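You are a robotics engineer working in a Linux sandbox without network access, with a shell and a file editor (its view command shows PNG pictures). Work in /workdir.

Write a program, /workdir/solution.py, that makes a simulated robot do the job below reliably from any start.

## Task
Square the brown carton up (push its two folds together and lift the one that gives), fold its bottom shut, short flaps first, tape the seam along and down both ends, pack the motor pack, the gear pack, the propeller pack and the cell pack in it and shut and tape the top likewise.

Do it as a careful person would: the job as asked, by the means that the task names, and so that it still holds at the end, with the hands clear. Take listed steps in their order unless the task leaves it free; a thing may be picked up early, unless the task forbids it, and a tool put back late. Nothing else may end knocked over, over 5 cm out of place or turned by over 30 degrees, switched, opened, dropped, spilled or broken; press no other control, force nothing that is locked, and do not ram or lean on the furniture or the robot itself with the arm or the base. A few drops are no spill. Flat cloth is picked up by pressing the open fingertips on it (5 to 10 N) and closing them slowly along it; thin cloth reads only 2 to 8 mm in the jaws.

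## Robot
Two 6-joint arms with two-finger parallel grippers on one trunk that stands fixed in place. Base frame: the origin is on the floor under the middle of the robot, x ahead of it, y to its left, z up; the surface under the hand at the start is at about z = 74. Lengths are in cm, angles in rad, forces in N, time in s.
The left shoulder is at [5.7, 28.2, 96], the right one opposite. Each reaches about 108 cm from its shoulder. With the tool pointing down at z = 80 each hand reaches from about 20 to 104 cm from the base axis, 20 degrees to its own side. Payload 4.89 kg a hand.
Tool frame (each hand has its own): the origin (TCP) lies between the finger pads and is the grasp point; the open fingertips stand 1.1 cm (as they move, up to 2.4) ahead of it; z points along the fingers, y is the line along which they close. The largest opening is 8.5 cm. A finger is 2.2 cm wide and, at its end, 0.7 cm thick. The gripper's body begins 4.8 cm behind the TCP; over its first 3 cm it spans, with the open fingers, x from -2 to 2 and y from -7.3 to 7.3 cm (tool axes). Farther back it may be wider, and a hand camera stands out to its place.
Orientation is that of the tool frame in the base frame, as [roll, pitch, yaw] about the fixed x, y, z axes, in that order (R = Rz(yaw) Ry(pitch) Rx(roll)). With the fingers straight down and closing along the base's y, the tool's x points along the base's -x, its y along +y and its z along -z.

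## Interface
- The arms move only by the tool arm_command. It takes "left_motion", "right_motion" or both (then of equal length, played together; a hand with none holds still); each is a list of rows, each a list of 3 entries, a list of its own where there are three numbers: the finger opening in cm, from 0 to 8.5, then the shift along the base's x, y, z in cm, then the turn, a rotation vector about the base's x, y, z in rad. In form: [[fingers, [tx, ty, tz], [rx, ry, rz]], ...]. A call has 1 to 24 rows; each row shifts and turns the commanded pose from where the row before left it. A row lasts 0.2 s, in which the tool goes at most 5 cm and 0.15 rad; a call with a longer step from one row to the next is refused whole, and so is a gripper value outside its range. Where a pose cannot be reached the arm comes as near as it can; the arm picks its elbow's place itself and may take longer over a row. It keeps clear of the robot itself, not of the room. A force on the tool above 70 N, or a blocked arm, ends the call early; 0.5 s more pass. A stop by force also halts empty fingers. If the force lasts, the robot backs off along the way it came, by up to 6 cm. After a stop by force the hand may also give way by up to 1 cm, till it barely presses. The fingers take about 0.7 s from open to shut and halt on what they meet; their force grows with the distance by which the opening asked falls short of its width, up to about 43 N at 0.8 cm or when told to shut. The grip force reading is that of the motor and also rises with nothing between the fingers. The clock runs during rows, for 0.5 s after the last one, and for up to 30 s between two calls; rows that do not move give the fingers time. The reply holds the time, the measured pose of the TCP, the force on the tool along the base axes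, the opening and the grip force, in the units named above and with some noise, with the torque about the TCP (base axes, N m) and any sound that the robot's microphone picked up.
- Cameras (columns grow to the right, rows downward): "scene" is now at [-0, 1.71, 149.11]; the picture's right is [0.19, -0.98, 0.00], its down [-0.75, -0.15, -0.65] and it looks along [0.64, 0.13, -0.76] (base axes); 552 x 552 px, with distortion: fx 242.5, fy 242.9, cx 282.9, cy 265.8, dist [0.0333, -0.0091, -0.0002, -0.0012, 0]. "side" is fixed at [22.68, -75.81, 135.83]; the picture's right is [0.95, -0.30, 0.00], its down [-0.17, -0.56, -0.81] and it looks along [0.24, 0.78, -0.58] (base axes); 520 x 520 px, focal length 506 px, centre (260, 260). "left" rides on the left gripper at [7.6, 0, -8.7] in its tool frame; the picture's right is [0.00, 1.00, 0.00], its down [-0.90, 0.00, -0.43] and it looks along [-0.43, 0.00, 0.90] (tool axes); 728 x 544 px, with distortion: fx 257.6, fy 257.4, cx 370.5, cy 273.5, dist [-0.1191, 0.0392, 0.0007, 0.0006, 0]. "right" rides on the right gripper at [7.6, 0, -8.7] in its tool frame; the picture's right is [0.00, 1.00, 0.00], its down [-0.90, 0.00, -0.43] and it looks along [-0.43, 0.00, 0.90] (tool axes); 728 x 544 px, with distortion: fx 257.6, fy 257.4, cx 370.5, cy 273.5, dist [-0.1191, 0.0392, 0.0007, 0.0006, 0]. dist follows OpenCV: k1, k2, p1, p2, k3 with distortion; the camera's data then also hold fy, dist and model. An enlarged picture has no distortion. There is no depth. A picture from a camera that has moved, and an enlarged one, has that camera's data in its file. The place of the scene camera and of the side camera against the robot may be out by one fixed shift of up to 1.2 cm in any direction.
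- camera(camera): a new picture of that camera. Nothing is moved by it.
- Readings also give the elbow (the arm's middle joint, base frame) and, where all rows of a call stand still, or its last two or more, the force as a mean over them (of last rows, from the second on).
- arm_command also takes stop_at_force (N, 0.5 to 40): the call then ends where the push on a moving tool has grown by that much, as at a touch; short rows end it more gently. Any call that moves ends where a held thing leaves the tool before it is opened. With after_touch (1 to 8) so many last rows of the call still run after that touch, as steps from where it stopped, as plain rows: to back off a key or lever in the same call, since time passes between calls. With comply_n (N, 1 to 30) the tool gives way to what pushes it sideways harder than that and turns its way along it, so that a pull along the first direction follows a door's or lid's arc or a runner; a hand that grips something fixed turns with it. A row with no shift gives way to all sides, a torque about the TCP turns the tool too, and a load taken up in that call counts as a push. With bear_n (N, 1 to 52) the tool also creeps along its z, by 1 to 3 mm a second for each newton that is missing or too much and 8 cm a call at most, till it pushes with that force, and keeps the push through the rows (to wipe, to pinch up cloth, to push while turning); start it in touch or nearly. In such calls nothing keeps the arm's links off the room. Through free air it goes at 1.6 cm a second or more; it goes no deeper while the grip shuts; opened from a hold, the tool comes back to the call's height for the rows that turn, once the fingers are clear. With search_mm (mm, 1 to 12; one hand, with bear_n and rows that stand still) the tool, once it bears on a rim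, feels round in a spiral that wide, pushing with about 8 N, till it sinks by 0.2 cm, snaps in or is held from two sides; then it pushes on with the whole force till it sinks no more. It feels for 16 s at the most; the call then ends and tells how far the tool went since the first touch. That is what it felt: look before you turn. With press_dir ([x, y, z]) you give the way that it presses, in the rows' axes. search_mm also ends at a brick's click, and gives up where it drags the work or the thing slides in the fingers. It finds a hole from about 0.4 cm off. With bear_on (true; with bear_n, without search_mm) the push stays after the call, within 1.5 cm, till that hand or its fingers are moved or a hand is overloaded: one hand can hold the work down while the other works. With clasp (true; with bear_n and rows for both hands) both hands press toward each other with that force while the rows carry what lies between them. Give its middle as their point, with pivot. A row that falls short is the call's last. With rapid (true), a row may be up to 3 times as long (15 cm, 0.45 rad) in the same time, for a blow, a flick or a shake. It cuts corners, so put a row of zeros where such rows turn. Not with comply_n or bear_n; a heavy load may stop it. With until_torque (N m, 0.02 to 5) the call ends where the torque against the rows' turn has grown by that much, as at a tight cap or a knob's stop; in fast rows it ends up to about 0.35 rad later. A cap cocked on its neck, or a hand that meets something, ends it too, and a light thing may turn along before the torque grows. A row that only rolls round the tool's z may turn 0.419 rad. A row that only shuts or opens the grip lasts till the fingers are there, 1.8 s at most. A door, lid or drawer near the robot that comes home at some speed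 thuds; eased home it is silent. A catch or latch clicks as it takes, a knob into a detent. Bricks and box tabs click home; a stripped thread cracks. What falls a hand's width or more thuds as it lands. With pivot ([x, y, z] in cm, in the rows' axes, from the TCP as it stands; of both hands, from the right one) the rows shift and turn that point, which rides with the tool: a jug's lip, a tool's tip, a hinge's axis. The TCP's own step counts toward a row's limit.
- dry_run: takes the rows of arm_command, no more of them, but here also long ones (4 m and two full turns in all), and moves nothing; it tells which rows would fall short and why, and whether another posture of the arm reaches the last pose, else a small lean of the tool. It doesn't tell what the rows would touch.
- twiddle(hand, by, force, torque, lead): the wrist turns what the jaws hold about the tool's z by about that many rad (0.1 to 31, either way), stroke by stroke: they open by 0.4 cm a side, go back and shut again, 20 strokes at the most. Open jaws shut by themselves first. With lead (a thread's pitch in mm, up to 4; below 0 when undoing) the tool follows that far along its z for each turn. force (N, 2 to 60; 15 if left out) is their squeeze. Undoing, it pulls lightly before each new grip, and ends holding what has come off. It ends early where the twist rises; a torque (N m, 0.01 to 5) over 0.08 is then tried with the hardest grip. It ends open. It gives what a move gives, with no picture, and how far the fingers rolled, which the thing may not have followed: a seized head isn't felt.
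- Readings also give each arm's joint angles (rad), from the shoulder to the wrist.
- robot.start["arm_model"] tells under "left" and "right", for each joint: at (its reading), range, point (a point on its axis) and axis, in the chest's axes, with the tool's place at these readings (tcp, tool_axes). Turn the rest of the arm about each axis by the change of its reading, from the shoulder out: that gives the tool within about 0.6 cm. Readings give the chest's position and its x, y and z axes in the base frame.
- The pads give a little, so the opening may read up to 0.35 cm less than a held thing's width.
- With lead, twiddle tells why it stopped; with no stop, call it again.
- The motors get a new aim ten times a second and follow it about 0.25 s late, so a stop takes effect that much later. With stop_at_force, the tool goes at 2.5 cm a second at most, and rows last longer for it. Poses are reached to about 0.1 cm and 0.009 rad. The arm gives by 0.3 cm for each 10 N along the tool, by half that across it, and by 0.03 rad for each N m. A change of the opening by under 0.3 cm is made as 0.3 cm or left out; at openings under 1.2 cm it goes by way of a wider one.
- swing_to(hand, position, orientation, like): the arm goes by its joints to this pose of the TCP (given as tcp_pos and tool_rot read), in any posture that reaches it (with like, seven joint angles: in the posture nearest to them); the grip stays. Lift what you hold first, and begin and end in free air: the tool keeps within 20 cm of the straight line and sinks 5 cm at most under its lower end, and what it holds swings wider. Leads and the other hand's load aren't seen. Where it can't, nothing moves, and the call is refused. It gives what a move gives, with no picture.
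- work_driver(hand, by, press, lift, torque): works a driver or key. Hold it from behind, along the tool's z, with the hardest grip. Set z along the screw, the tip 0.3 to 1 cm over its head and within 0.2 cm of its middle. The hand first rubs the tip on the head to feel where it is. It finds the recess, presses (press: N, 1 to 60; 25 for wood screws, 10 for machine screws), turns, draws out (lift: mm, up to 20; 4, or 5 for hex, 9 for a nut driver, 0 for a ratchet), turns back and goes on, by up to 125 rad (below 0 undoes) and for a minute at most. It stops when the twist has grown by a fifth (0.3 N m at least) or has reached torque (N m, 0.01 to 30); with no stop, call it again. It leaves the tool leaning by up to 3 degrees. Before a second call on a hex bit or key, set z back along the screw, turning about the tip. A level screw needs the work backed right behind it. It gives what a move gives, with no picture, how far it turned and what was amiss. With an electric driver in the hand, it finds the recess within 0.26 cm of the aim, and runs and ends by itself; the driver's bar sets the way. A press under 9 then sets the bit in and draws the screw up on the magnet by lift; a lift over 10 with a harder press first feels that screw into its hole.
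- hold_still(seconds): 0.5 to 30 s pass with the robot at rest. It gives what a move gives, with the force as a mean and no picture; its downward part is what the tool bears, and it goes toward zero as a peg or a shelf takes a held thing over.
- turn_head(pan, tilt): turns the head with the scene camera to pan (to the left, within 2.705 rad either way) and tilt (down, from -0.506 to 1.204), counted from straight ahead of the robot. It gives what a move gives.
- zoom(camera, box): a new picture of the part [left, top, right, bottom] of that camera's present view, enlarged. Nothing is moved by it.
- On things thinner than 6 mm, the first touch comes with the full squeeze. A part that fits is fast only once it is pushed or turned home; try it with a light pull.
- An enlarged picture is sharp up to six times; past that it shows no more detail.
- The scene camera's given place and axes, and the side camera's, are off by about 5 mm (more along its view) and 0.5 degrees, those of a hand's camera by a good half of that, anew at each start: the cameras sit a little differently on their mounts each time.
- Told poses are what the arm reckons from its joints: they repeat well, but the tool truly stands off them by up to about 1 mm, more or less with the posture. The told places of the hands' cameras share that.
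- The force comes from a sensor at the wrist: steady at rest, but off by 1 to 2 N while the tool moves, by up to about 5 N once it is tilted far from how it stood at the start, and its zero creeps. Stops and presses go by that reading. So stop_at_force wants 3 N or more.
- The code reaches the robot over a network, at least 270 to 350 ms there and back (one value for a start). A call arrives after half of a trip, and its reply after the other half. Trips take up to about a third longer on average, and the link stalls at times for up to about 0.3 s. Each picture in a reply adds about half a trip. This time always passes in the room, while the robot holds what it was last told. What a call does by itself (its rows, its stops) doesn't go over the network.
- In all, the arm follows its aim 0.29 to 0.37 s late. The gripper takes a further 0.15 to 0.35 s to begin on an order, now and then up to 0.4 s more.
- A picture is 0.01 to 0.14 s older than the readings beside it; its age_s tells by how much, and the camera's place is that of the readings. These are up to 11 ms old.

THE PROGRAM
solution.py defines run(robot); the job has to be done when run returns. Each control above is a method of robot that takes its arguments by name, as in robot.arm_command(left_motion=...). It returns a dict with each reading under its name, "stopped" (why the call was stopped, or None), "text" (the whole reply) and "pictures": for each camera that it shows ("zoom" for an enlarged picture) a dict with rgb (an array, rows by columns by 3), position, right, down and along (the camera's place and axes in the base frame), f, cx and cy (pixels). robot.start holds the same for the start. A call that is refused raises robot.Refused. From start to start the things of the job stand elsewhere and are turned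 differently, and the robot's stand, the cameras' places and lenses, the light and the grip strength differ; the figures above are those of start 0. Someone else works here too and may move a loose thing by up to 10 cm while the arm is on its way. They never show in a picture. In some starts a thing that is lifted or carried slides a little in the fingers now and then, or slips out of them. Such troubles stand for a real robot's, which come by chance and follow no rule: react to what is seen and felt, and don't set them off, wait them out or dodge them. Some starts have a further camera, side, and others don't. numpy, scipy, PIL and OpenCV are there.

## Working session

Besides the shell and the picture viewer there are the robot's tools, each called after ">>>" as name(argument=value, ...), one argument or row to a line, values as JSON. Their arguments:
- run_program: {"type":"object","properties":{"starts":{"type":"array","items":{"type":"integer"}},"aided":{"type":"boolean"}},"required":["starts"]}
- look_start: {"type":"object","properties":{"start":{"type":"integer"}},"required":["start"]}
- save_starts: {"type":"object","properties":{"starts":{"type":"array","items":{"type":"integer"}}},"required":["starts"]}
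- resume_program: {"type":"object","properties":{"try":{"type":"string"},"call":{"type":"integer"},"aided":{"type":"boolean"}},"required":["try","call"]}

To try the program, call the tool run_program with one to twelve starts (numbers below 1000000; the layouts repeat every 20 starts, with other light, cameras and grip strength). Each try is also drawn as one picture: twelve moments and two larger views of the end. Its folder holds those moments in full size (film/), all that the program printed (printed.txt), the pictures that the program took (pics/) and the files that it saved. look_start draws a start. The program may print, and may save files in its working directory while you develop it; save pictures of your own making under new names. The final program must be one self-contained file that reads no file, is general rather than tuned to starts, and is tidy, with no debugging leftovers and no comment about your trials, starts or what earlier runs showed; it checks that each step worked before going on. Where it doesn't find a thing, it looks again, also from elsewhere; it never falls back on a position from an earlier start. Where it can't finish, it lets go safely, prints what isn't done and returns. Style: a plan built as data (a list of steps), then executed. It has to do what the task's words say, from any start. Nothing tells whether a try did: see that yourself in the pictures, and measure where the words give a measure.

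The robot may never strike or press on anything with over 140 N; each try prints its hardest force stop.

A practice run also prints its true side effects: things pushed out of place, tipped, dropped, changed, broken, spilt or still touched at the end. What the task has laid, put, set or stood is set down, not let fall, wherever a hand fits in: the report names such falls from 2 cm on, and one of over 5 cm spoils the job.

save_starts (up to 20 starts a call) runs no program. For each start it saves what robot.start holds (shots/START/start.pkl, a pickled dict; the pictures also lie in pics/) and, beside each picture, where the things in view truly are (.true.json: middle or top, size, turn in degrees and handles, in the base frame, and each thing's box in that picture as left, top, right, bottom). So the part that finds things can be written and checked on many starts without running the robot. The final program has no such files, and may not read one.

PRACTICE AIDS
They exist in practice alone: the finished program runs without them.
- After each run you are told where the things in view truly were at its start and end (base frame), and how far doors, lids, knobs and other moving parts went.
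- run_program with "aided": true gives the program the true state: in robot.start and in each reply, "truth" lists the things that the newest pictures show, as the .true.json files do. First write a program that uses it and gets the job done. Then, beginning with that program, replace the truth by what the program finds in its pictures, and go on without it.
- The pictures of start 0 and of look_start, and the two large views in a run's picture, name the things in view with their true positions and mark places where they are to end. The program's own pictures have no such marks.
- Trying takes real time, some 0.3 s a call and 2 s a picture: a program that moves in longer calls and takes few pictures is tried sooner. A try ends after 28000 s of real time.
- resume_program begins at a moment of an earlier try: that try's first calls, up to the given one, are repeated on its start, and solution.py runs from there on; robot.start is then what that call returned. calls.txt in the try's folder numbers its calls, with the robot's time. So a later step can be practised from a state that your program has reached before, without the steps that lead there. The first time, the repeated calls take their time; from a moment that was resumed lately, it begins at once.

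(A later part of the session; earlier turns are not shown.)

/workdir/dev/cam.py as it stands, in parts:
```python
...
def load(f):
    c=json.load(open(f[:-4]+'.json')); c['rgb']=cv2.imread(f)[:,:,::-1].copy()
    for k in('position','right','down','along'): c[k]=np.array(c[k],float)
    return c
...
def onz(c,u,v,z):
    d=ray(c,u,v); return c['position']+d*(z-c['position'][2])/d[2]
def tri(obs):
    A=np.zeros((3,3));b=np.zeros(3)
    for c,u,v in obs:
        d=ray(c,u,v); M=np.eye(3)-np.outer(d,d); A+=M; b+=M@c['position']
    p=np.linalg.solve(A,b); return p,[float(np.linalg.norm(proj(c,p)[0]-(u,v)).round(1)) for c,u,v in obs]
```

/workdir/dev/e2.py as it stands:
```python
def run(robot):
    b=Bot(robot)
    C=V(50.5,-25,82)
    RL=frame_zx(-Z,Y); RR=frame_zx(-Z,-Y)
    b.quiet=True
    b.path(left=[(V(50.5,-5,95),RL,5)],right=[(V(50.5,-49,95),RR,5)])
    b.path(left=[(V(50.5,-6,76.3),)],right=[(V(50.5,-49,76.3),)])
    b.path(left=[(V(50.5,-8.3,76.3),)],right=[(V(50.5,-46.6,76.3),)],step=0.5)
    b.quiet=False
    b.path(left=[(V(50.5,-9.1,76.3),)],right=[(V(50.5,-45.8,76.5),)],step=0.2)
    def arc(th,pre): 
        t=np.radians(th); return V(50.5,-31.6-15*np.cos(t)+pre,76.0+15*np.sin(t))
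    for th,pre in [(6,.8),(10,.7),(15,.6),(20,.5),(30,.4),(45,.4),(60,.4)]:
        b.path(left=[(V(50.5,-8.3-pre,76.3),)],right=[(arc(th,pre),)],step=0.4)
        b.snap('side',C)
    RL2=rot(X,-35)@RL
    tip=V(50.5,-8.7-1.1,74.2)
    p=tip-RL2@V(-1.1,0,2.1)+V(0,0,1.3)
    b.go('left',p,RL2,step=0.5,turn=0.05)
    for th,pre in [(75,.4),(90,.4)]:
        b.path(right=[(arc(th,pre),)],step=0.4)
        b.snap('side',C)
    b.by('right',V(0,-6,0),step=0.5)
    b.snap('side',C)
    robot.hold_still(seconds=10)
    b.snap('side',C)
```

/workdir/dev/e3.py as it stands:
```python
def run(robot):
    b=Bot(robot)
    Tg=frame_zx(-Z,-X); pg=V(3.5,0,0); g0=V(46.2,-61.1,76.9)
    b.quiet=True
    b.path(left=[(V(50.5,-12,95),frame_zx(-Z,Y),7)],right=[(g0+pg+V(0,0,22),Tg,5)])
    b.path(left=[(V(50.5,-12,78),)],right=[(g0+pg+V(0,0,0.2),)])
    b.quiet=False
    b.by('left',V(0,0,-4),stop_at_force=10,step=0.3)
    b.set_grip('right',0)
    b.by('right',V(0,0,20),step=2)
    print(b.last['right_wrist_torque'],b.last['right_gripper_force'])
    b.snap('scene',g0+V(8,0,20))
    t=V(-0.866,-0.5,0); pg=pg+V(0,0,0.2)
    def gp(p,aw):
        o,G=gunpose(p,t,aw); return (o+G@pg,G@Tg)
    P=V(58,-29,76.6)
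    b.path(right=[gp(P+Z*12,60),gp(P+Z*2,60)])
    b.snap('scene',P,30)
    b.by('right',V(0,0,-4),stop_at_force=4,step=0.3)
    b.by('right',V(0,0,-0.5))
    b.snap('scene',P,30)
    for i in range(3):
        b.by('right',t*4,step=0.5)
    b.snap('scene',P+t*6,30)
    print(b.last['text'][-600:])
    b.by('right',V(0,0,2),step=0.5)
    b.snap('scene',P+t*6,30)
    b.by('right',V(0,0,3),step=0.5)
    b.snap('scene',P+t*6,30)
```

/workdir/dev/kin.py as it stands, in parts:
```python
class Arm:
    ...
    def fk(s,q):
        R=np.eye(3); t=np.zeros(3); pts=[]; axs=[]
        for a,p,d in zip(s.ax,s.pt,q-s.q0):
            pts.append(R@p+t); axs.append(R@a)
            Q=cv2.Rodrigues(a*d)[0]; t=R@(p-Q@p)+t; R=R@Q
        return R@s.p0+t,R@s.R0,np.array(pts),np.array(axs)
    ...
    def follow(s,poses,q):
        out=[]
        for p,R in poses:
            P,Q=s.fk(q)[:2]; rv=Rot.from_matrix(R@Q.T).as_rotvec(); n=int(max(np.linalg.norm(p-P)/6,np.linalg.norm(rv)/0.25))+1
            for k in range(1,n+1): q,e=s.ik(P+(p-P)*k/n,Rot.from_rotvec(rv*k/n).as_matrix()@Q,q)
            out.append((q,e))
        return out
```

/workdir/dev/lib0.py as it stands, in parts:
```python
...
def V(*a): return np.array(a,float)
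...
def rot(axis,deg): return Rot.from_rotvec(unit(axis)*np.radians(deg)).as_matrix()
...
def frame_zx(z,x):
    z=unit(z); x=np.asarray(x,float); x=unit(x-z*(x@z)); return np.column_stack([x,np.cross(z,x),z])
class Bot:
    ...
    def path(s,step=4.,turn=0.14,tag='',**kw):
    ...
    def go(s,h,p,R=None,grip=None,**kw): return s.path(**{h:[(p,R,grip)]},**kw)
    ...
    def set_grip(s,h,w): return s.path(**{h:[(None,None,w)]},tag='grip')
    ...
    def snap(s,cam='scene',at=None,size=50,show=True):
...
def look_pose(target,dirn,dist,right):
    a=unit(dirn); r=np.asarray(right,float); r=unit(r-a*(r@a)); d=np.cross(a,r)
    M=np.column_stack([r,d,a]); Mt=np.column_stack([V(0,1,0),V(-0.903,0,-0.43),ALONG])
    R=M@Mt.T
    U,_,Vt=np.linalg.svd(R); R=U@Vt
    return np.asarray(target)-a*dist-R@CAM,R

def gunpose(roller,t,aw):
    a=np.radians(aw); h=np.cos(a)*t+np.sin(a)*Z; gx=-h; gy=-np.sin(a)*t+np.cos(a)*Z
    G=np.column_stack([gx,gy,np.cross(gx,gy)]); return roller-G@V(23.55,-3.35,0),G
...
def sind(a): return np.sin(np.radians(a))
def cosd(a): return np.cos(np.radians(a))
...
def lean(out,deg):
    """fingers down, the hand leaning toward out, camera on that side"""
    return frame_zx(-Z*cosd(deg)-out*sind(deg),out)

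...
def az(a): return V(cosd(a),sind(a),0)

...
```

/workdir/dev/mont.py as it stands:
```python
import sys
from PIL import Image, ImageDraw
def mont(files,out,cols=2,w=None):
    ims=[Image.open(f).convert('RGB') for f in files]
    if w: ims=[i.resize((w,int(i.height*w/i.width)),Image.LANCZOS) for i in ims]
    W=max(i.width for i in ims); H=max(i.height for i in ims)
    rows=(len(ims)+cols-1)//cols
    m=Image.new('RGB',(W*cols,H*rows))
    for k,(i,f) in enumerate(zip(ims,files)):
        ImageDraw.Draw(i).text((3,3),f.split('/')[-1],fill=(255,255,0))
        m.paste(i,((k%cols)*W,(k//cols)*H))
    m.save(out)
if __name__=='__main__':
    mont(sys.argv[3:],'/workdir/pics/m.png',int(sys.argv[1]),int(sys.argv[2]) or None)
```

```bash
cd /workdir; grep -l "tape gun" shots/*/pics/*.true.json | tr '\n' ' '; python3 dev/mont.py 2 640 $(ls runs/026_start10/pics/*zoom.png | tail -1) $(ls runs/026_start10/pics/*right.png | tail -1); tail -2 runs/026_start10/calls.txt
```

```text
shots/11/pics/000_left.true.json shots/11/pics/000_right.true.json shots/11/pics/000_scene.true.json shots/11/pics/000_side.true.json shots/15/pics/000_left.true.json shots/15/pics/000_right.true.json shots/15/pics/000_scene.true.json shots/15/pics/000_side.true.json shots/17/pics/000_left.true.json shots/17/pics/000_right.true.json shots/17/pics/000_scene.true.json shots/17/pics/000_side.true.json shots/18/pics/000_left.true.json shots/18/pics/000_right.true.json shots/18/pics/000_scene.true.json shots/18/pics/000_side.true.json shots/5/pics/000_left.true.json shots/5/pics/000_right.true.json shots/5/pics/000_scene.true.json shots/5/pics/000_side.true.json shots/6/pics/000_left.true.json shots/6/pics/000_right.true.json shots/6/pics/000_scene.true.json shots/6/pics/000_side.true.json shots/7/pics/000_left.true.json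 shots/7/pics/000_right.true.json shots/7/pics/000_scene.true.json shots/7/pics/000_side.true.json shots/9/pics/000_left.true.json shots/9/pics/000_right.true.json shots/9/pics/000_scene.true.json shots/9/pics/000_side.true.json 44 102.1 s arm_command
45 102.4 s camera
```

View /workdir/pics/m.png

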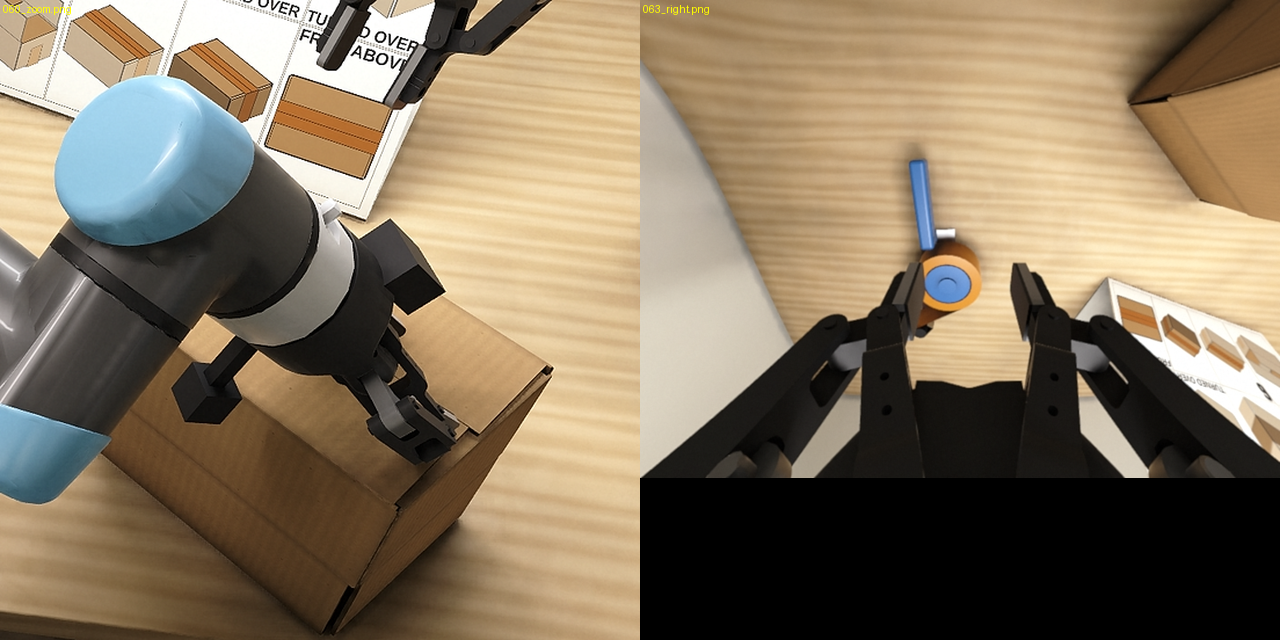

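```bash
cd /workdir; python3 - <<'EOF'
import json,glob
for n in (10,17,1,9):
    T=json.load(open(f'shots/{n}/pics/000_scene.true.json')); T=T if isinstance(T,list) else T.get('things',T)
    print(n,len(T),[t['name'].replace('brown carton','bc') for t in T])
    for t in T:
        if 'gun' in t['name']: print(t)
EOF
cat > dev/e20.py <<'EOF'
def run(robot):
    b=Bot(robot)
    b.go('right',V(62,-52,100),lean(-X,0),8.5)
    G=V(72,-58,77)
    p,R=look_pose(G,V(0,0,-1),30,-Y*-1); b.go('right',p,R); b.snap('right',G,42)
    p,R=look_pose(G+X*6,V(0.3,-0.8,-0.8),26,V(-1,-0.3,0)); 
    b.snap('scene',G,40)
EOF
cat dev/lib0.py dev/e20.py > solution.py
```

```text
10 15 ['bc', 'motor pack', 'bc inside', 'gear pack', 'propeller pack', 'cell pack', 'packing tray', 'bc back wall', 'bc back top flap', 'bc back bottom flap', 'bc front top flap', 'bc left wall', 'bc left top flap', 'bc front bottom flap', 'bc left bottom flap']
17 16 ['bc', 'motor pack', 'bc inside', 'gear pack', 'propeller pack', 'cell pack', 'packing tray', 'bc back top flap', 'carton leaflet', 'bc back wall', 'bc front top flap', 'bc back bottom flap', 'bc left top flap', 'bc left wall', 'blue tape gun', 'bc front bottom flap']
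{'name': 'blue tape gun', 'centre': [55.6, -59.4, 76.9], 'size': [30.7, 12.5, 5.8], 'yaw': 0.0, 'tilt': 0, 'foot_top_z': [74.0, 79.8], 'handles': [[46.2, -61.2, 76.9]], 'box': [448, 188, 510, 277]}
1 16 ['bc', 'motor pack', 'bc inside', 'gear pack', 'propeller pack', 'cell pack', 'bc back top flap', 'bc back wall', 'carton leaflet', 'bc back bottom flap', 'bc front top flap', 'bc left top flap', 'bc left wall', 'bc front bottom flap', 'bc left bottom flap', 'packing tray']
9 16 ['bc', 'motor pack', 'bc inside', 'gear pack', 'propeller pack', 'cell pack', 'bc back wall', 'bc back top flap', 'bc back bottom flap', 'packing tray', 'bc front top flap', 'blue tape gun', 'carton leaflet', 'bc left wall', 'bc left top flap', 'bc front bottom flap']
{'name': 'blue tape gun', 'centre': [56.6, -63.5, 76.9], 'size': [30.7, 12.5, 5.8], 'yaw': 25.0, 'tilt': 0, 'foot_top_z': [74.0, 79.8], 'handles': [[48.9, -69.1, 76.9]], 'box': [421, 137, 502, 215]}
```

>>> resume_program(
  try="runs/026_start10",
  call=45,
  aided=true,
)

```text
start 10: the program ran to its end; ended at 108 s after 5 calls; force stops 0; side effects: kit carton back bottom is still touched; kit carton front bottom is still touched; picture: runs/027_start10/film.png
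truly, at the start (base frame, cm): brown carton middle [52.4, -9.2, 74.2], turned -82.0 degrees; motor pack middle [52.7, 19.3, 75.9], turned 49.0 degrees; brown carton inside top [48.5, -9.7, 81.8], turned -82.0 degrees; gear pack middle [59.5, 13.4, 75.7], turned 49.0 degrees; propeller pack middle [60.6, 28.4, 75.6], turned 49.0 degrees; cell pack middle [67.4, 22.5, 76.0], turned 49.0 degrees; packing tray middle [60.0, 20.9, 74.7], turned -41.0 degrees; brown carton back wall middle [54.4, -24.1, 75.1], turned to 178.0 degrees (shut 90.0, open 0.0); brown carton back top flap middle [62.7, -22.9, 75.1], turned to 0.0 degrees (shut 90.0, open 0.0); brown carton back bottom flap middle [46.1, -25.2, 75.1], turned to 0.0 degrees (shut 90.0, open 0.0); brown carton front top flap middle [60.7, -8.1, 74.2], turned to 0.0 degrees (shut 90.0, open 0.0); brown carton left wall middle [52.0, -6.2, 74.8], turned to 2.0 degrees (shut 90.0, open 0.0); brown carton left top flap middle [59.9, -5.1, 74.8], turned to 0.0 degrees (shut 90.0, open 0.0); brown carton front bottom flap middle [44.1, -10.4, 74.2], turned to 0.0 degrees (shut 90.0, open 0.0); brown carton left bottom flap middle [44.1, -7.3, 74.8], turned to 0.0 degrees (shut 90.0, open 0.0)
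truly, at the end (base frame, cm): brown carton middle [45.1, -11.5, 86.1], turned -129.0 degrees; motor pack middle [52.7, 19.3, 75.9], turned 49.0 degrees; brown carton inside top [51.1, -16.3, 90.1], turned -129.0 degrees; gear pack middle [59.5, 13.4, 75.7], turned 49.0 degrees; propeller pack middle [60.6, 28.4, 75.6], turned 49.0 degrees; cell pack middle [67.4, 22.5, 76.0], turned 49.0 degrees; brown carton right bottom flap middle [46.6, -22.0, 90.3], turned to 90.0 degrees (shut 90.0, open 0.0); brown carton front bottom flap middle [48.1, -13.9, 90.7], turned to 89.7 degrees (shut 90.0, open 0.0); brown carton back bottom flap middle [53.6, -19.3, 90.7], turned to 90.3 degrees (shut 90.0, open 0.0); brown carton right wall middle [44.1, -24.9, 86.1], turned to 87.4 degrees (shut 90.0, open 0.0); brown carton back wall middle [56.6, -21.7, 86.1], turned to 92.6 degrees (shut 90.0, open 0.0); brown carton left bottom flap middle [55.1, -11.2, 90.3], turned to 90.0 degrees (shut 90.0, open 0.0); brown carton right top flap middle [44.1, -24.9, 78.1], turned to -0.0 degrees (shut 90.0, open 0.0); brown carton front top flap middle [45.2, -11.6, 77.8], turned to 1.8 degrees (shut 90.0, open 0.0); brown carton left wall middle [57.6, -8.3, 86.1], turned to 87.4 degrees (shut 90.0, open 0.0); brown carton back top flap middle [56.3, -21.5, 77.8], turned to 5.8 degrees (shut 90.0, open 0.0)
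truly, parts that move: brown carton back wall turns from 90 (shut) to 0 (open) degrees: 178 at the start, 92.1 to 178 on the way, 92.6 at the end; brown carton back top flap turns from 90 (shut) to 0 (open) degrees: 0 at the start, -0.3 to 7.5 on the way, 5.8 at the end; brown carton back bottom flap turns from 90 (shut) to 0 (open) degrees: 0 at the start, 0 to 90.3 on the way, 90.3 at the end; brown carton front top flap turns from 90 (shut) to 0 (open) degrees: 0 at the start, 0 to 2.6 on the way, 1.8 at the end; brown carton left wall turns from 90 (shut) to 0 (open) degrees: 2 at the start, 2 to 87.9 on the way, 87.4 at the end; brown carton left top flap turns from 90 (shut) to 0 (open) degrees: 0 at the start, 0 to 0 on the way, -0 at the end; brown carton front bottom flap turns from 90 (shut) to 0 (open) degrees: 0 at the start, 0 to 89.7 on the way, 89.7 at the end; brown carton left bottom flap turns from 90 (shut) to 0 (open) degrees: 0 at the start, 0 to 90.2 on the way, 90 at the end
104s  R[ 62.07 -51.99  99.98] F[-0.9  0.3 -0.7] w8.5
106s  R[ 75.16 -58.01  95.82] F[-0.4  0.2 -0.9] w8.5
   T brown[45.1, -11.5, 86.1] -129 90 bbf=90 btf=6 bw=93 fbf=90 ftf=2 lbf=90 lw=87 rbf=90 rtf=-0 rw=87
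   T brown[45.1, -11.5, 86.1] -129 90 bbf=90 btf=6 bw=93 fbf=90 ftf=2 lbf=90 lw=87 rbf=90 rtf=-0 rw=87
```

```bash
cd /workdir; ls runs/027_start10/pics runs/00[3-7]*/pics | head -70; python3 dev/mont.py 2 640 $(ls runs/027_start10/pics/*zoom.png | tail -2)
```

```text
runs/003_start17/pics:
000_left.json
000_left.png
000_right.json
000_right.png
000_scene.json
000_scene.png
000_side.json
000_side.png
003_zoom.json
003_zoom.png
006_right.json
006_right.png
007_zoom.json
007_zoom.png
011_zoom.json
011_zoom.png
015_zoom.json
015_zoom.png
019_zoom.json
019_zoom.png

runs/004_start17/pics:
000_left.json
000_left.png
000_right.json
000_right.png
000_scene.json
000_scene.png
000_side.json
000_side.png
014_zoom.json
014_zoom.png
018_zoom.json
018_zoom.png
020_zoom.json
020_zoom.png
022_zoom.json
022_zoom.png
025_zoom.json
025_zoom.png
027_zoom.json
027_zoom.png

runs/005_start17/pics:
000_left.json
000_left.png
000_right.json
000_right.png
000_scene.json
000_scene.png
000_side.json
000_side.png
006_zoom.json
006_zoom.png
008_zoom.json
008_zoom.png
011_zoom.json
011_zoom.png
013_zoom.json
013_zoom.png
015_zoom.json
015_zoom.png
017_zoom.json
017_zoom.png
020_zoom.json
020_zoom.png
022_zoom.json
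022_zoom.png
024_zoom.json
```

View /workdir/pics/m.png

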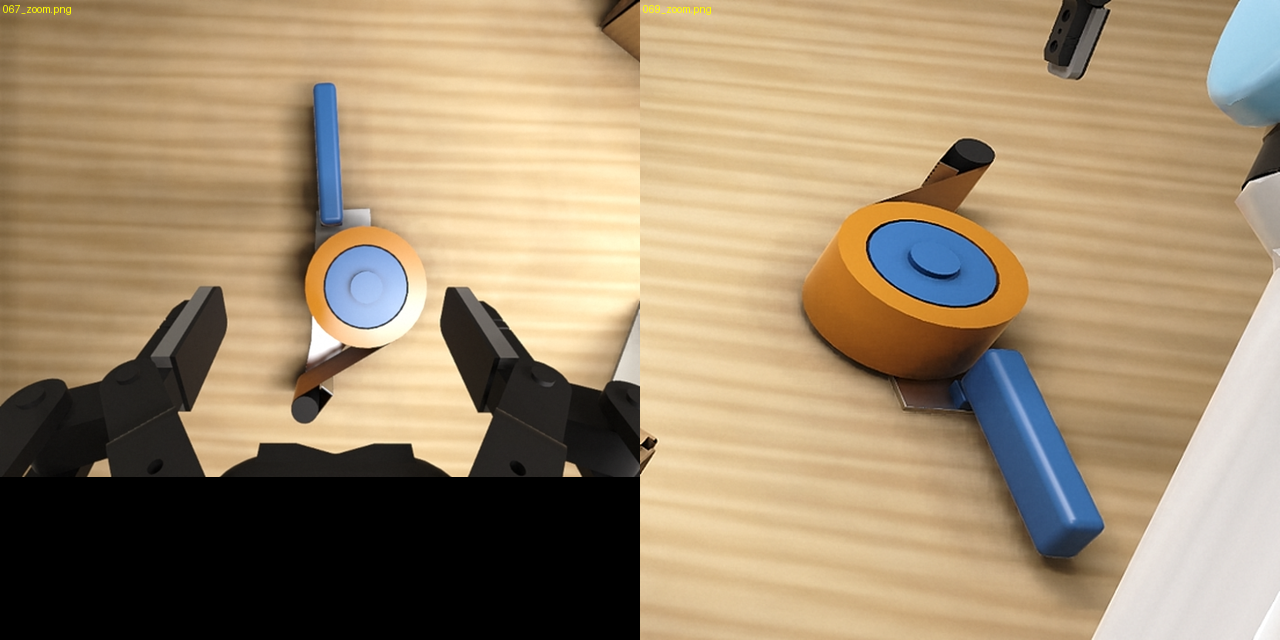

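```bash
cd /workdir/dev; python3 - <<'EOF'
from cam import *
np.set_printoptions(precision=2,suppress=True)
a=load('../runs/027_start10/pics/067_zoom.png'); s=load('../runs/027_start10/pics/069_zoom.png')
k=a['rgb'].shape[1]/640; ks=s['rgb'].shape[1]/640
print(a['rgb'].shape,s['rgb'].shape)
for n,p,z in (('hub',(366,287),79.8),('roller',(306,408),79.4),('rear',(324.5,86),78.6),('front',(331,222),78.6)):
    print(n,onz(a,p[0]*k,p[1]*k,z))
print(tri([(a,366*k,287*k),(s,(936-640)*ks,258*ks)]),tri([(a,306*k,408*k),(s,(974-640)*ks,154*ks)]))
EOF
grep -n "gunpose\|grasp\|frame" e4.py e3.py e2.py 2>/dev/null | head -20
```

```text
(543, 728, 3) (552, 552, 3)
hub [ 75.93 -54.85  79.8 ]
roller [ 86.7  -60.16  79.4 ]
rear [ 57.71 -58.44  78.6 ]
front [ 70.15 -57.89  78.6 ]
(array([ 75.72, -55.08,  78.91]), [6.0, 7.1]) (array([ 86.61, -60.58,  78.56]), [8.0, 8.2])
e4.py:4:    RL=frame_zx(-Z,Y); RR=frame_zx(-Z,-Y)
e3.py:3:    Tg=frame_zx(-Z,-X); pg=V(3.5,0,0); g0=V(46.2,-61.1,76.9)
e3.py:5:    b.path(left=[(V(50.5,-12,95),frame_zx(-Z,Y),7)],right=[(g0+pg+V(0,0,22),Tg,5)])
e3.py:15:        o,G=gunpose(p,t,aw); return (o+G@pg,G@Tg)
e2.py:4:    RL=frame_zx(-Z,Y); RR=frame_zx(-Z,-Y)
```

```bash
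cd /workdir/dev; cat >> lib0.py <<'EOF'

BETA=15
TG=frame_zx(-Z*cosd(BETA)+X*sind(BETA),-X); PG=V(3.5,0,0)
def gunhand(roller,t,aw):
    o,G=gunpose(roller,t,aw); return (o+G@PG,G@TG)
EOF
cat > e21.py <<'EOF'
def run(robot):
    b=Bot(robot)
    g0=V(63.05,-58.2,76.9); G=rot(Z,3.2); R=G@TG; p=g0+G@PG
    b.path(right=[(p-R[:,2]*12,R,5)])
    b.path(right=[(p,R,5)],step=2); b.set_grip('right',0)
    b.path(right=[(p+Z*3,),(p+Z*30,)],step=3)
    u=az(50.9); v=np.cross(Z,u); C=V(50.85,-16.6,90.9); t=-u
    P=lambda s,z,aw:gunhand(C+u*s+Z*z,t,aw)
    b.path(right=[P(16,14,85)]); b.snap('scene',C+Z*10,60)
    b.path(right=[P(14,-5.5,95)],step=3)
    b.snap('scene',C+Z*5,50)
EOF
cat lib0.py e21.py > ../solution.py
```

```text
(no output)
```

>>> resume_program(
  try="runs/026_start10",
  call=45,
  aided=true,
)

```text
start 10: the program ran to its end; ended at 119 s after 9 calls; force stops 0; side effects: kit carton back bottom is still touched; kit carton front bottom is still touched; kit gun is still touched; picture: runs/028_start10/film.png
truly, at the start (base frame, cm): brown carton middle [52.4, -9.2, 74.2], turned -82.0 degrees; motor pack middle [52.7, 19.3, 75.9], turned 49.0 degrees; brown carton inside top [48.5, -9.7, 81.8], turned -82.0 degrees; gear pack middle [59.5, 13.4, 75.7], turned 49.0 degrees; propeller pack middle [60.6, 28.4, 75.6], turned 49.0 degrees; cell pack middle [67.4, 22.5, 76.0], turned 49.0 degrees; packing tray middle [60.0, 20.9, 74.7], turned -41.0 degrees; brown carton back wall middle [54.4, -24.1, 75.1], turned to 178.0 degrees (shut 90.0, open 0.0); brown carton back top flap middle [62.7, -22.9, 75.1], turned to 0.0 degrees (shut 90.0, open 0.0); brown carton back bottom flap middle [46.1, -25.2, 75.1], turned to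 0.0 degrees (shut 90.0, open 0.0); brown carton front top flap middle [60.7, -8.1, 74.2], turned to 0.0 degrees (shut 90.0, open 0.0); brown carton left wall middle [52.0, -6.2, 74.8], turned to 2.0 degrees (shut 90.0, open 0.0); brown carton left top flap middle [59.9, -5.1, 74.8], turned to 0.0 degrees (shut 90.0, open 0.0); brown carton front bottom flap middle [44.1, -10.4, 74.2], turned to 0.0 degrees (shut 90.0, open 0.0); brown carton left bottom flap middle [44.1, -7.3, 74.8], turned to 0.0 degrees (shut 90.0, open 0.0)
truly, at the end (base frame, cm): brown carton middle [44.3, -11.6, 86.1], turned -126.0 degrees; motor pack middle [52.7, 19.3, 75.9], turned 49.0 degrees; brown carton inside top [50.5, -16.1, 90.1], turned -126.0 degrees; gear pack middle [59.5, 13.4, 75.7], turned 49.0 degrees; propeller pack middle [60.6, 28.4, 75.6], turned 49.0 degrees; cell pack middle [67.4, 22.5, 76.0], turned 49.0 degrees; brown carton right bottom flap middle [46.3, -22.0, 90.3], turned to 90.0 degrees (shut 90.0, open 0.0); brown carton front bottom flap middle [47.4, -13.9, 90.7], turned to 90.3 degrees (shut 90.0, open 0.0); brown carton back bottom flap middle [53.2, -19.0, 90.7], turned to 90.1 degrees (shut 90.0, open 0.0); brown carton right wall middle [44.0, -25.0, 86.1], turned to 87.4 degrees (shut 90.0, open 0.0); blue tape gun middle [65.8, -11.2, 95.6], turned -34.0 degrees; brown carton back wall middle [56.3, -21.2, 86.1], turned to 92.6 degrees (shut 90.0, open 0.0); brown carton left bottom flap middle [54.2, -10.8, 90.3], turned to 90.0 degrees (shut 90.0, open 0.0); brown carton right top flap middle [43.9, -25.0, 78.2], turned to -0.0 degrees (shut 90.0, open 0.0); brown carton front top flap middle [44.4, -11.7, 77.8], turned to 2.0 degrees (shut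 90.0, open 0.0); brown carton left wall middle [56.6, -7.8, 86.1], turned to 87.4 degrees (shut 90.0, open 0.0)
truly, parts that move: brown carton back wall turns from 90 (shut) to 0 (open) degrees: 178 at the start, 92.6 to 178 on the way, 92.6 at the end; brown carton back top flap turns from 90 (shut) to 0 (open) degrees: 0 at the start, 0 to 5.7 on the way, 5.7 at the end; brown carton back bottom flap turns from 90 (shut) to 0 (open) degrees: 0 at the start, 0 to 90.3 on the way, 90.1 at the end; brown carton front top flap turns from 90 (shut) to 0 (open) degrees: 0 at the start, 0 to 2 on the way, 2 at the end; brown carton left wall turns from 90 (shut) to 0 (open) degrees: 2 at the start, 2 to 87.4 on the way, 87.4 at the end; brown carton left top flap turns from 90 (shut) to 0 (open) degrees: 0 at the start, 0 to 0 on the way, 0 at the end; brown carton front bottom flap turns from 90 (shut) to 0 (open) degrees: 0 at the start, 0 to 90.3 on the way, 90.3 at the end; brown carton left bottom flap turns from 90 (shut) to 0 (open) degrees: 0 at the start, 0 to 90 on the way, 90 at the end
104s  R[ 63.52 -58.13  88.49] F[-0.5  0.  -0.6] w5.0
107s  R[ 66.59 -57.9   76.94] F[-0.4  0.1 -0.5] w5.0
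108s grip R[ 66.59 -57.95  76.94] F[-0.5 -1.2 -0.7] w2.2
111s  R[ 66.58 -57.94 106.96] F[-0.2 -0.9 -4.9] w2.2
115s  R[ 62.6  -13.02 121.76] F[-0.5  0.9 -3.6] w2.2 ERR [  0.66 -10.07  -3.41] 0.31
   T brown[45.1, -11.5, 86.1] -129 90 blue [65.4, -11.5, 116.1] 0 76 bbf=90 bw=93 fbf=90 ftf=2 lbf=90 lw=87 rbf=90 rtf=-0 rw=87
118s  R[ 63.64 -11.95 101.6 ] F[ 2.8 -0.5 -2.1] w2.2 ERR [  0.75 -10.16  -3.48] 0.32
   T brown[44.3, -11.6, 86.1] -126 90 blue [65.8, -11.2, 95.6] -34 76 bbf=90 bw=93 fbf=90 ftf=2 lbf=90 lw=87 rbf=90 rtf=-0 rw=87
```

```bash
cd /workdir; python3 dev/mont.py 2 600 $(ls runs/028_start10/pics/*zoom.png | tail -1) runs/028_start10/film/11*; tail -9 runs/028_start10/calls.txt
```

```text
46 104.5 s arm_command
47 106.6 s arm_command
48 108.3 s arm_command
49 111.3 s arm_command
50 115.1 s arm_command
51 115.4 s camera
52 115.9 s zoom
53 118.4 s arm_command
54 118.7 s zoom
```

View /workdir/pics/m.png

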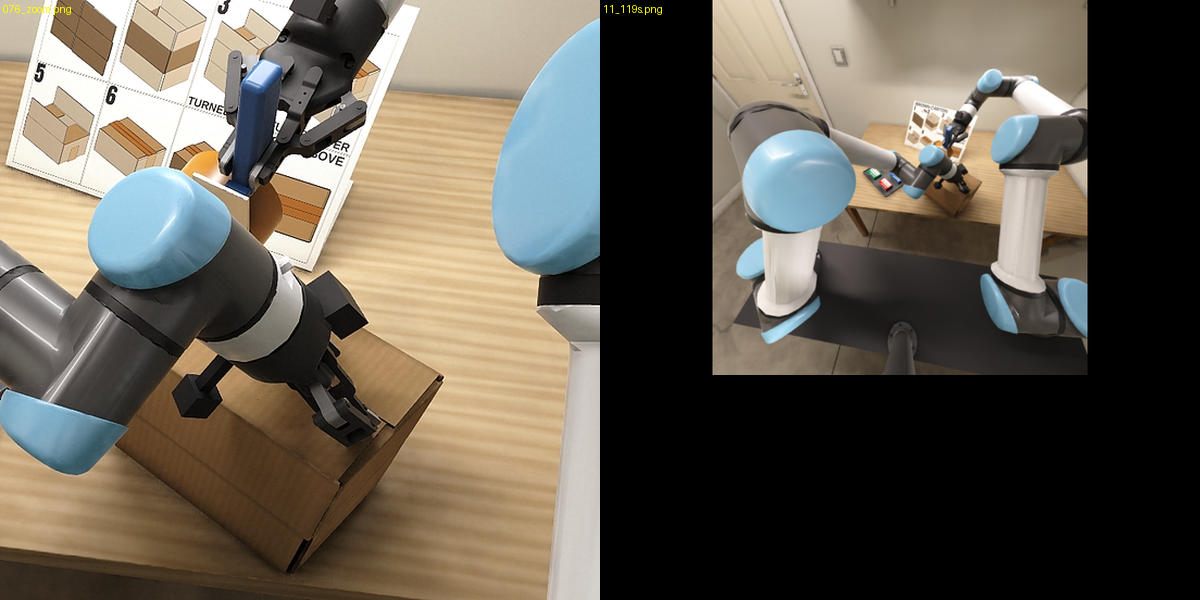

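```bash
cd /workdir/dev; python3 - <<'EOF'
exec(open('lib0.py').read()); exec(open('kin.py').read())
import pickle
st=pickle.load(open('../shots/10/start.pkl','rb'))
for h in H:
    A=Arm(st,h); print(h,A.q0,A.lim.T)
    p,R,pts,axs=A.fk(np.zeros(6)); print(np.c_[pts,axs]); print(p); print(R)
print(st['arm_model']['right'].keys(), st['arm_model'].keys())
A=Arm(st,'right'); q=A.q0
g0=V(63.05,-58.2,76.9); G=rot(Z,3.2); R=G@TG; p=g0+G@PG
u=az(50.9); C=V(50.85,-16.6,90.9); P=lambda s,z,aw:gunhand(C+u*s+Z*z,-u,aw)
for q,e in A.follow([(p,R),(p+Z*30,R),P(16,14,85),P(12,-5.5,95),P(11,1,80),P(-11,1,60),P(-12,-5,40)],q): print(q,round(e,3))
EOF
```

```text
left [0.16 0.06 1.9  1.96 1.57 0.16] [[-2.97 -1.66  0.03 -1.15 -2.97 -3.05]
 [ 2.97  1.95  2.86  4.76  2.97  3.05]]
[[  6.    41.99  96.     0.     0.    -1.  ]
 [  6.    28.19  96.    -0.     1.     0.  ]
 [  6.    41.29 138.5   -0.     1.     0.  ]
 [  6.    41.29 177.71   0.    -1.    -0.  ]
 [  6.    28.59 177.71   1.     0.    -0.  ]
 [ 15.99  18.59 177.71   0.     1.    -0.  ]]
[ 16.     4.38 177.71]
[[-1.  0. -0.]
 [ 0. -0. -1.]
 [-0. -1.  0.]]
right [0.13 0.1  1.74 1.84 1.57 0.13] [[-2.97 -1.66  0.03 -1.15 -2.97 -3.05]
 [ 2.97  1.95  2.86  4.76  2.97  3.05]]
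[[  6.   -42.01  96.     0.     0.     1.  ]
 [  6.01 -28.21  96.     0.     1.     0.  ]
 [  6.   -41.31 138.5    0.     1.    -0.  ]
 [  5.99 -41.31 177.7   -0.    -1.     0.  ]
 [  6.   -28.61 177.7   -1.     0.    -0.  ]
 [ 16.   -18.61 177.7    0.     1.    -0.  ]]
[ 15.99  -4.41 177.7 ]
[[-1. -0.  0.]
 [ 0.  0.  1.]
 [-0.  1. -0.]]
dict_keys(['at', 'range', 'point', 'axis', 'slides', 'tcp', 'tool_axes']) dict_keys(['left', 'right'])
[-0.53  0.6   1.97  2.79  1.43 -0.57] 0.0
[-0.53  0.17  1.65  2.04  1.43 -0.57] 0.0
[ 0.14  0.99  0.06 -0.14  0.76  0.19] 0.137
[0.14 0.93 0.66 0.39 0.8  0.35] 0.0
[0.07 0.7  0.88 0.38 0.81 0.07] 0.0
[-0.39  0.19  1.68  0.55  1.16 -0.44] 0.0
[-0.58  0.23  1.94  0.78  1.27 -0.84] 0.0
```

```bash
cd /workdir/dev; cat > e22.py <<'EOF'
def run(robot):
    b=Bot(robot); b.grip['right']=0
    u=az(50.9); v=np.cross(Z,u); C=V(50.85,-16.6,90.9); t=-u
    P=lambda s,z,aw,dv=0:gunhand(C+u*s+Z*z+v*dv,t,aw)
    b.path(right=[P(16,2,60,-18),P(15,-3,90,-10),P(14,-5.5,95)])
    b.snap('scene',C+Z*5,50); print(b.T.get('blue tape gun'))
    r=robot.hold_still(seconds=0.6); f0=np.array(r['right_wrist_force'])
    for s in (12.4,12.1,11.9,11.7,11.5):
        b.quiet=True; b.path(right=[P(s,-5.5,95)],step=0.5); r=robot.hold_still(seconds=0.5); d=r['right_wrist_force']-f0; print(s,np.array([d@u,d@v,d[2]]),r['left_wrist_force'])
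        if d@u>4: break
    b.snap('scene',C+Z*5,50); print(r['text'][-300:])
EOF
cat lib0.py e22.py > ../solution.py
```

```text
(no output)
```

>>> resume_program(
  try="runs/028_start10",
  call=49,
  aided=true,
)

```text
start 10: the program ran to its end; ended at 132 s after 16 calls; force stops 0; side effects: kit carton back bottom is still touched; kit carton front bottom is still touched; picture: runs/029_start10/film.png
truly, at the start (base frame, cm): brown carton middle [52.4, -9.2, 74.2], turned -82.0 degrees; motor pack middle [52.7, 19.3, 75.9], turned 49.0 degrees; brown carton inside top [48.5, -9.7, 81.8], turned -82.0 degrees; gear pack middle [59.5, 13.4, 75.7], turned 49.0 degrees; propeller pack middle [60.6, 28.4, 75.6], turned 49.0 degrees; cell pack middle [67.4, 22.5, 76.0], turned 49.0 degrees; packing tray middle [60.0, 20.9, 74.7], turned -41.0 degrees; brown carton back wall middle [54.4, -24.1, 75.1], turned to 178.0 degrees (shut 90.0, open 0.0); brown carton back top flap middle [62.7, -22.9, 75.1], turned to 0.0 degrees (shut 90.0, open 0.0); brown carton back bottom flap middle [46.1, -25.2, 75.1], turned to 0.0 degrees (shut 90.0, open 0.0); brown carton front top flap middle [60.7, -8.1, 74.2], turned to 0.0 degrees (shut 90.0, open 0.0); brown carton left wall middle [52.0, -6.2, 74.8], turned to 2.0 degrees (shut 90.0, open 0.0); brown carton left top flap middle [59.9, -5.1, 74.8], turned to 0.0 degrees (shut 90.0, open 0.0); brown carton front bottom flap middle [44.1, -10.4, 74.2], turned to 0.0 degrees (shut 90.0, open 0.0); brown carton left bottom flap middle [44.1, -7.3, 74.8], turned to 0.0 degrees (shut 90.0, open 0.0)
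truly, at the end (base frame, cm): brown carton middle [45.1, -11.5, 86.1], turned -129.0 degrees; motor pack middle [52.7, 19.3, 75.9], turned 49.0 degrees; brown carton inside top [51.1, -16.4, 90.1], turned -129.0 degrees; gear pack middle [59.5, 13.4, 75.7], turned 49.0 degrees; propeller pack middle [60.6, 28.4, 75.6], turned 49.0 degrees; cell pack middle [67.4, 22.5, 76.0], turned 49.0 degrees; brown carton right bottom flap middle [46.6, -22.0, 90.3], turned to 89.7 degrees (shut 90.0, open 0.0); brown carton front bottom flap middle [48.1, -13.9, 90.9], turned to 86.7 degrees (shut 90.0, open 0.0); brown carton back bottom flap middle [53.7, -19.3, 90.8], turned to 88.2 degrees (shut 90.0, open 0.0); brown carton right wall middle [44.1, -24.9, 86.1], turned to 87.5 degrees (shut 90.0, open 0.0); brown carton back wall middle [56.6, -21.7, 86.1], turned to 92.5 degrees (shut 90.0, open 0.0); brown carton left bottom flap middle [55.1, -11.2, 90.3], turned to 89.6 degrees (shut 90.0, open 0.0); brown carton right top flap middle [44.1, -24.9, 78.1], turned to -0.0 degrees (shut 90.0, open 0.0); brown carton front top flap middle [45.2, -11.6, 77.8], turned to 1.6 degrees (shut 90.0, open 0.0); brown carton left wall middle [57.6, -8.4, 86.1], turned to 87.5 degrees (shut 90.0, open 0.0); brown carton back top flap middle [56.3, -21.5, 77.8], turned to 5.9 degrees (shut 90.0, open 0.0)
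truly, parts that move: brown carton back wall turns from 90 (shut) to 0 (open) degrees: 178 at the start, 92.5 to 178 on the way, 92.5 at the end; brown carton back top flap turns from 90 (shut) to 0 (open) degrees: 0 at the start, 0 to 5.9 on the way, 5.9 at the end; brown carton back bottom flap turns from 90 (shut) to 0 (open) degrees: 0 at the start, 0 to 90.3 on the way, 88.2 at the end; brown carton front top flap turns from 90 (shut) to 0 (open) degrees: 0 at the start, 0 to 1.9 on the way, 1.6 at the end; brown carton left wall turns from 90 (shut) to 0 (open) degrees: 2 at the start, 2 to 87.5 on the way, 87.5 at the end; brown carton left top flap turns from 90 (shut) to 0 (open) degrees: 0 at the start, 0 to 0 on the way, 0 at the end; brown carton front bottom flap turns from 90 (shut) to 0 (open) degrees: 0 at the start, 0 to 89.7 on the way, 86.7 at the end; brown carton left bottom flap turns from 90 (shut) to 0 (open) degrees: 0 at the start, 0 to 90 on the way, 89.6 at the end
    heard: thud
    (left the tool) stopped in row 5 (ri
116s  R[ 70.09 -23.   111.55] F[-0.6  2.2  0.6] w0.0 ERR [  7.2  -21.21   6.47] 0.62
   T brown[45.1, -11.5, 86.1] -129 90 bbf=88 btf=6 bw=92 fbf=87 ftf=2 lbf=90 lw=88 rbf=90 rtf=-0 rw=88
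None
12.4 [ 0.41 -0.18  0.2 ] [0.2, 1.3, 7.7]
12.1 [ 0.87  0.19 -0.3 ] [-0.1, 1.2, 7.4]
11.9 [0.5  0.02 0.2 ] [-0.1, 1.5, 7.6]
11.7 [ 0.65  0.15 -0.3 ] [-0.3, 1.1, 7.8]
11.5 [0.65 0.15 0.2 ] [-0.2, 1.3, 7.6]
   T brown[45.1, -11.5, 86.1] -129 90 bbf=88 btf=6 bw=92 fbf=87 ftf=2 lbf=90 lw=88 rbf=90 rtf=-0 rw=88
right_gripper_width: 0.0
right_gripper_force: 24.8
right_joint angles: [-0.168, 0.976, 0.0, 0.379, 0.168, 0.963, -0.332]
right_elbow: [40.82, -47.21, 119.8]
chest position: [-0.01, 0.0, 96.0]
chest axes: [[1.0, 0.0, 0.0001], [0.0, 1.0, -0.0001], [-0.0001, 0.0001, 1.0]]
head pan, tilt: [0.134, 0.911]
```

```bash
cd /workdir; tail -18 runs/029_start10/calls.txt | head -8; ls runs/029_start10/film; python3 dev/mont.py 3 500 $(ls runs/029_start10/pics/*zoom.png | tail -1) runs/029_start10/film/0[89]* runs/029_start10/film/1[01]* runs/029_start10/film/07*
```

```text
48 108.3 s arm_command
49 111.3 s arm_command
50 113.8 s arm_command
51 116.3 s arm_command
52 116.6 s camera
53 117.1 s zoom
54 118.7 s hold_still
55 120.4 s arm_command
00_102s.png
01_108s.png
02_108s.png
03_116s.png
04_116s.png
05_117s.png
06_117s.png
07_123s.png
08_123s.png
09_130s.png
10_130s.png
11_132s.png
```

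View /workdir/pics/m.png

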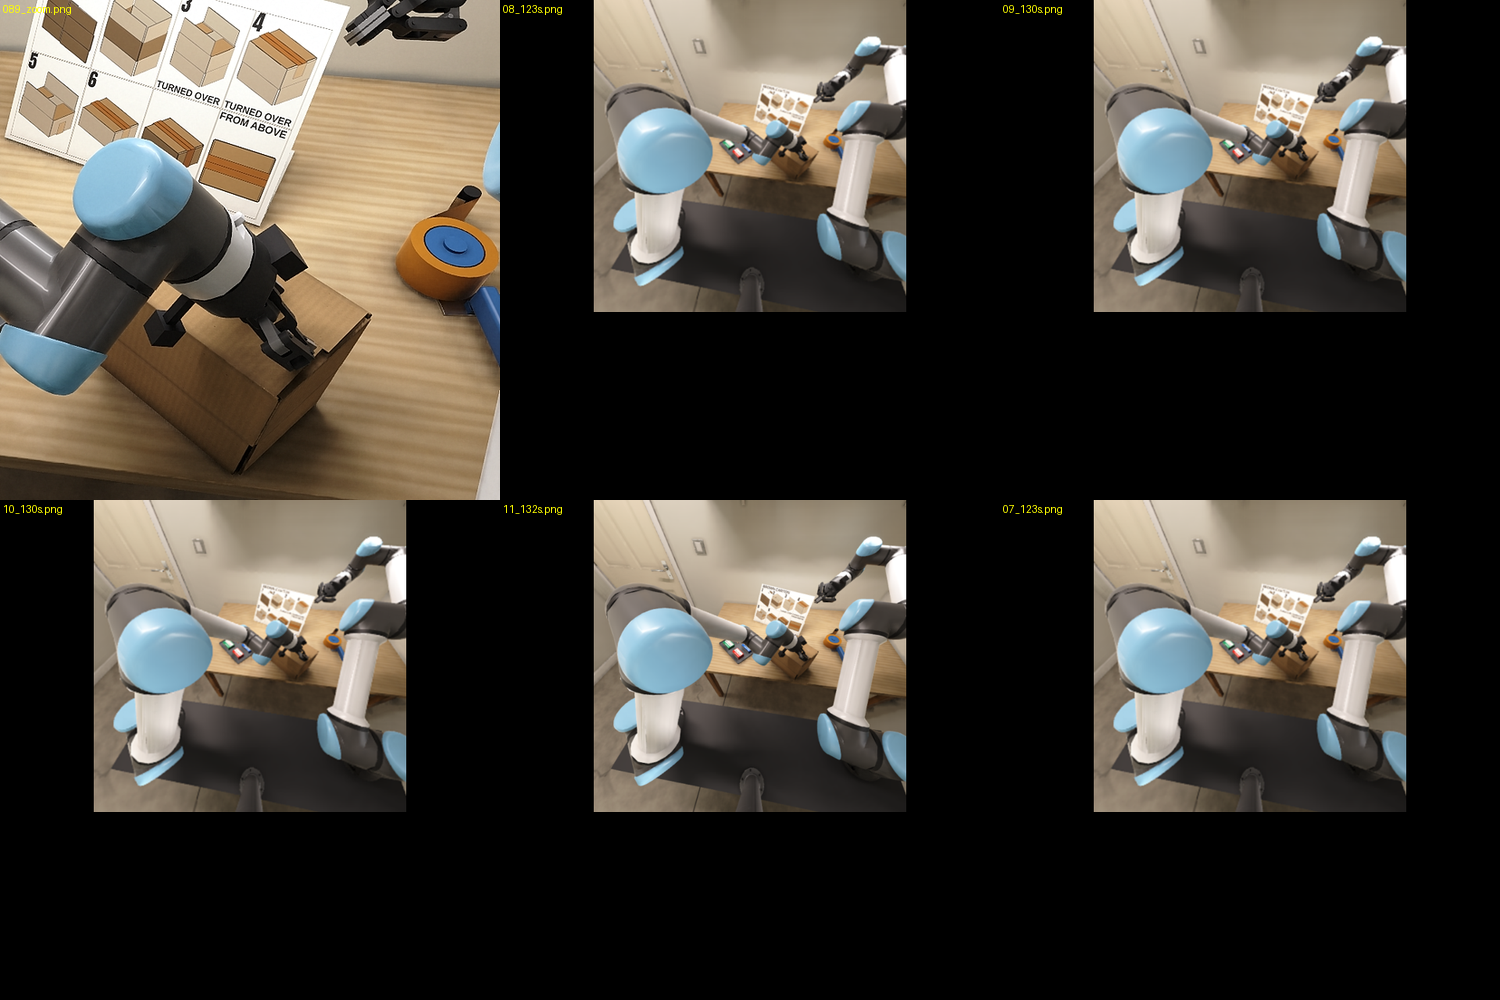

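```bash
cd /workdir/dev; cat > ik.py <<'EOF'

LIM=np.array([[-2.967,-1.66,0.03,-1.15,-2.967,-3.054],[2.967,1.95,2.86,4.76,2.967,3.054]])
def dot(a,b): return (a*b).sum(-1)
def ik(h,p,R,branch=1):
    """closed form; p (N,3), R (N,3,3) -> q (N,6), points dict"""
    s=1 if h=='right' else -1; B=V(6,-42*s,96); z=R[...,2]
    W=p-24.2*z; d=W-B; rho=np.hypot(d[...,0],d[...,1])
    a1=np.arctan2(d[...,1],d[...,0])-s*np.arcsin(np.clip(13.4/rho,-1,1))
    r=np.stack([np.cos(a1),np.sin(a1),0*a1],-1); y=np.cross(Z,r); n=s*y
    a=s*branch*np.cross(z,n); sn=np.linalg.norm(a,axis=-1); a=a/sn[...,None]
    K=W-10*a; x,hz=dot(K-B,r),K[...,2]-96
    ce=(x*x+hz*hz-42.5**2-39.2**2)/(2*42.5*39.2); q4=np.arccos(np.clip(ce,-1,1))
    q2=np.arctan2(x,hz)-np.arctan2(39.2*np.sin(q4),42.5+39.2*np.cos(q4))
    q5=(q2+q4+np.arctan2(a[...,2],dot(a,r))+1.34)%(2*np.pi)-1.34
    q6=branch*np.arctan2(sn,dot(z,n))
    q7=s*np.arctan2(dot(np.cross(-a,R[...,0]),z),dot(-a,R[...,0]))
    E=B+42.5*(r*np.sin(q2)[...,None]+Z*np.cos(q2)[...,None])
    return np.stack([s*a1,q2,q4,q5,q6,q7],-1),dict(B=B,n=n,a=a,z=z,W=W,K=K,E=E,r=r)
EOF
python3 - <<'EOF'
exec(open('lib0.py').read()); exec(open('kin.py').read()); exec(open('ik.py').read())
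import pickle
st=pickle.load(open('../shots/10/start.pkl','rb'))
rng=np.random.default_rng(0)
for h in H:
    A=Arm(st,h)
    for i in range(3):
        q=A.q0+rng.uniform(-.7,.7,6); p,R,_,_=A.fk(q); print(q-ik(h,p,R)[0])
u=az(50.9); v=np.cross(Z,u); C=V(50.85,-16.6,90.9); P=lambda s,z,aw,dv=0:gunhand(C+u*s+Z*z+v*dv,-u,aw)
for a in [(16,2,60,-18),(10,0,60,-18),(15,-3,90,-10),(14,-5.5,95),(14,-5.5,95,-12),(12,1.2,90),(6,1.2,70),(-11,1.2,60),(-12,-5,40)]: print(a,ik('right',*P(*a))[0],P(*a)[0])
EOF
```

```text
[-0.  0. -0.  0.  0. -0.]
[-0. -0.  0.  0.  0. -0.]
[-0. -0. -0.  0.  0. -0.]
[ 0.  0. -0. -0.  0.  0.]
[ 0.  0. -0. -0.  0.  0.]
[ 0.  0. -0. -0.  0.  0.]
(16, 2, 60, -18) [-0.12  1.19  0.   -0.09  0.9  -0.35] [ 70.42 -21.06 111.94]
(10, 0, 60, -18) [-0.19  0.92  0.57  0.19  0.96 -0.38] [ 66.63 -25.72 109.94]
(15, -3, 90, -10) [0.06 1.24 0.   0.02 0.86 0.23] [ 70.18  -8.67 107.95]
(14, -5.5, 95) [0.16 1.   0.53 0.33 0.79 0.36] [ 62.89  -1.79 105.08]
(14, -5.5, 95, -12) [0.06 1.28 0.   0.05 0.88 0.31] [ 72.2   -9.36 105.08]
(12, 1.2, 90) [0.12 0.86 0.6  0.26 0.8  0.26] [ 60.53  -4.69 112.15]
(6, 1.2, 70) [-0.04  0.51  1.21  0.47  0.87 -0.15] [ 52.29 -14.82 112.09]
(-11, 1.2, 60) [-0.39  0.19  1.67  0.54  1.16 -0.44] [ 39.42 -30.66 111.14]
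(-12, -5, 40) [-0.58  0.23  1.94  0.78  1.27 -0.84] [ 34.95 -36.16 101.35]
```

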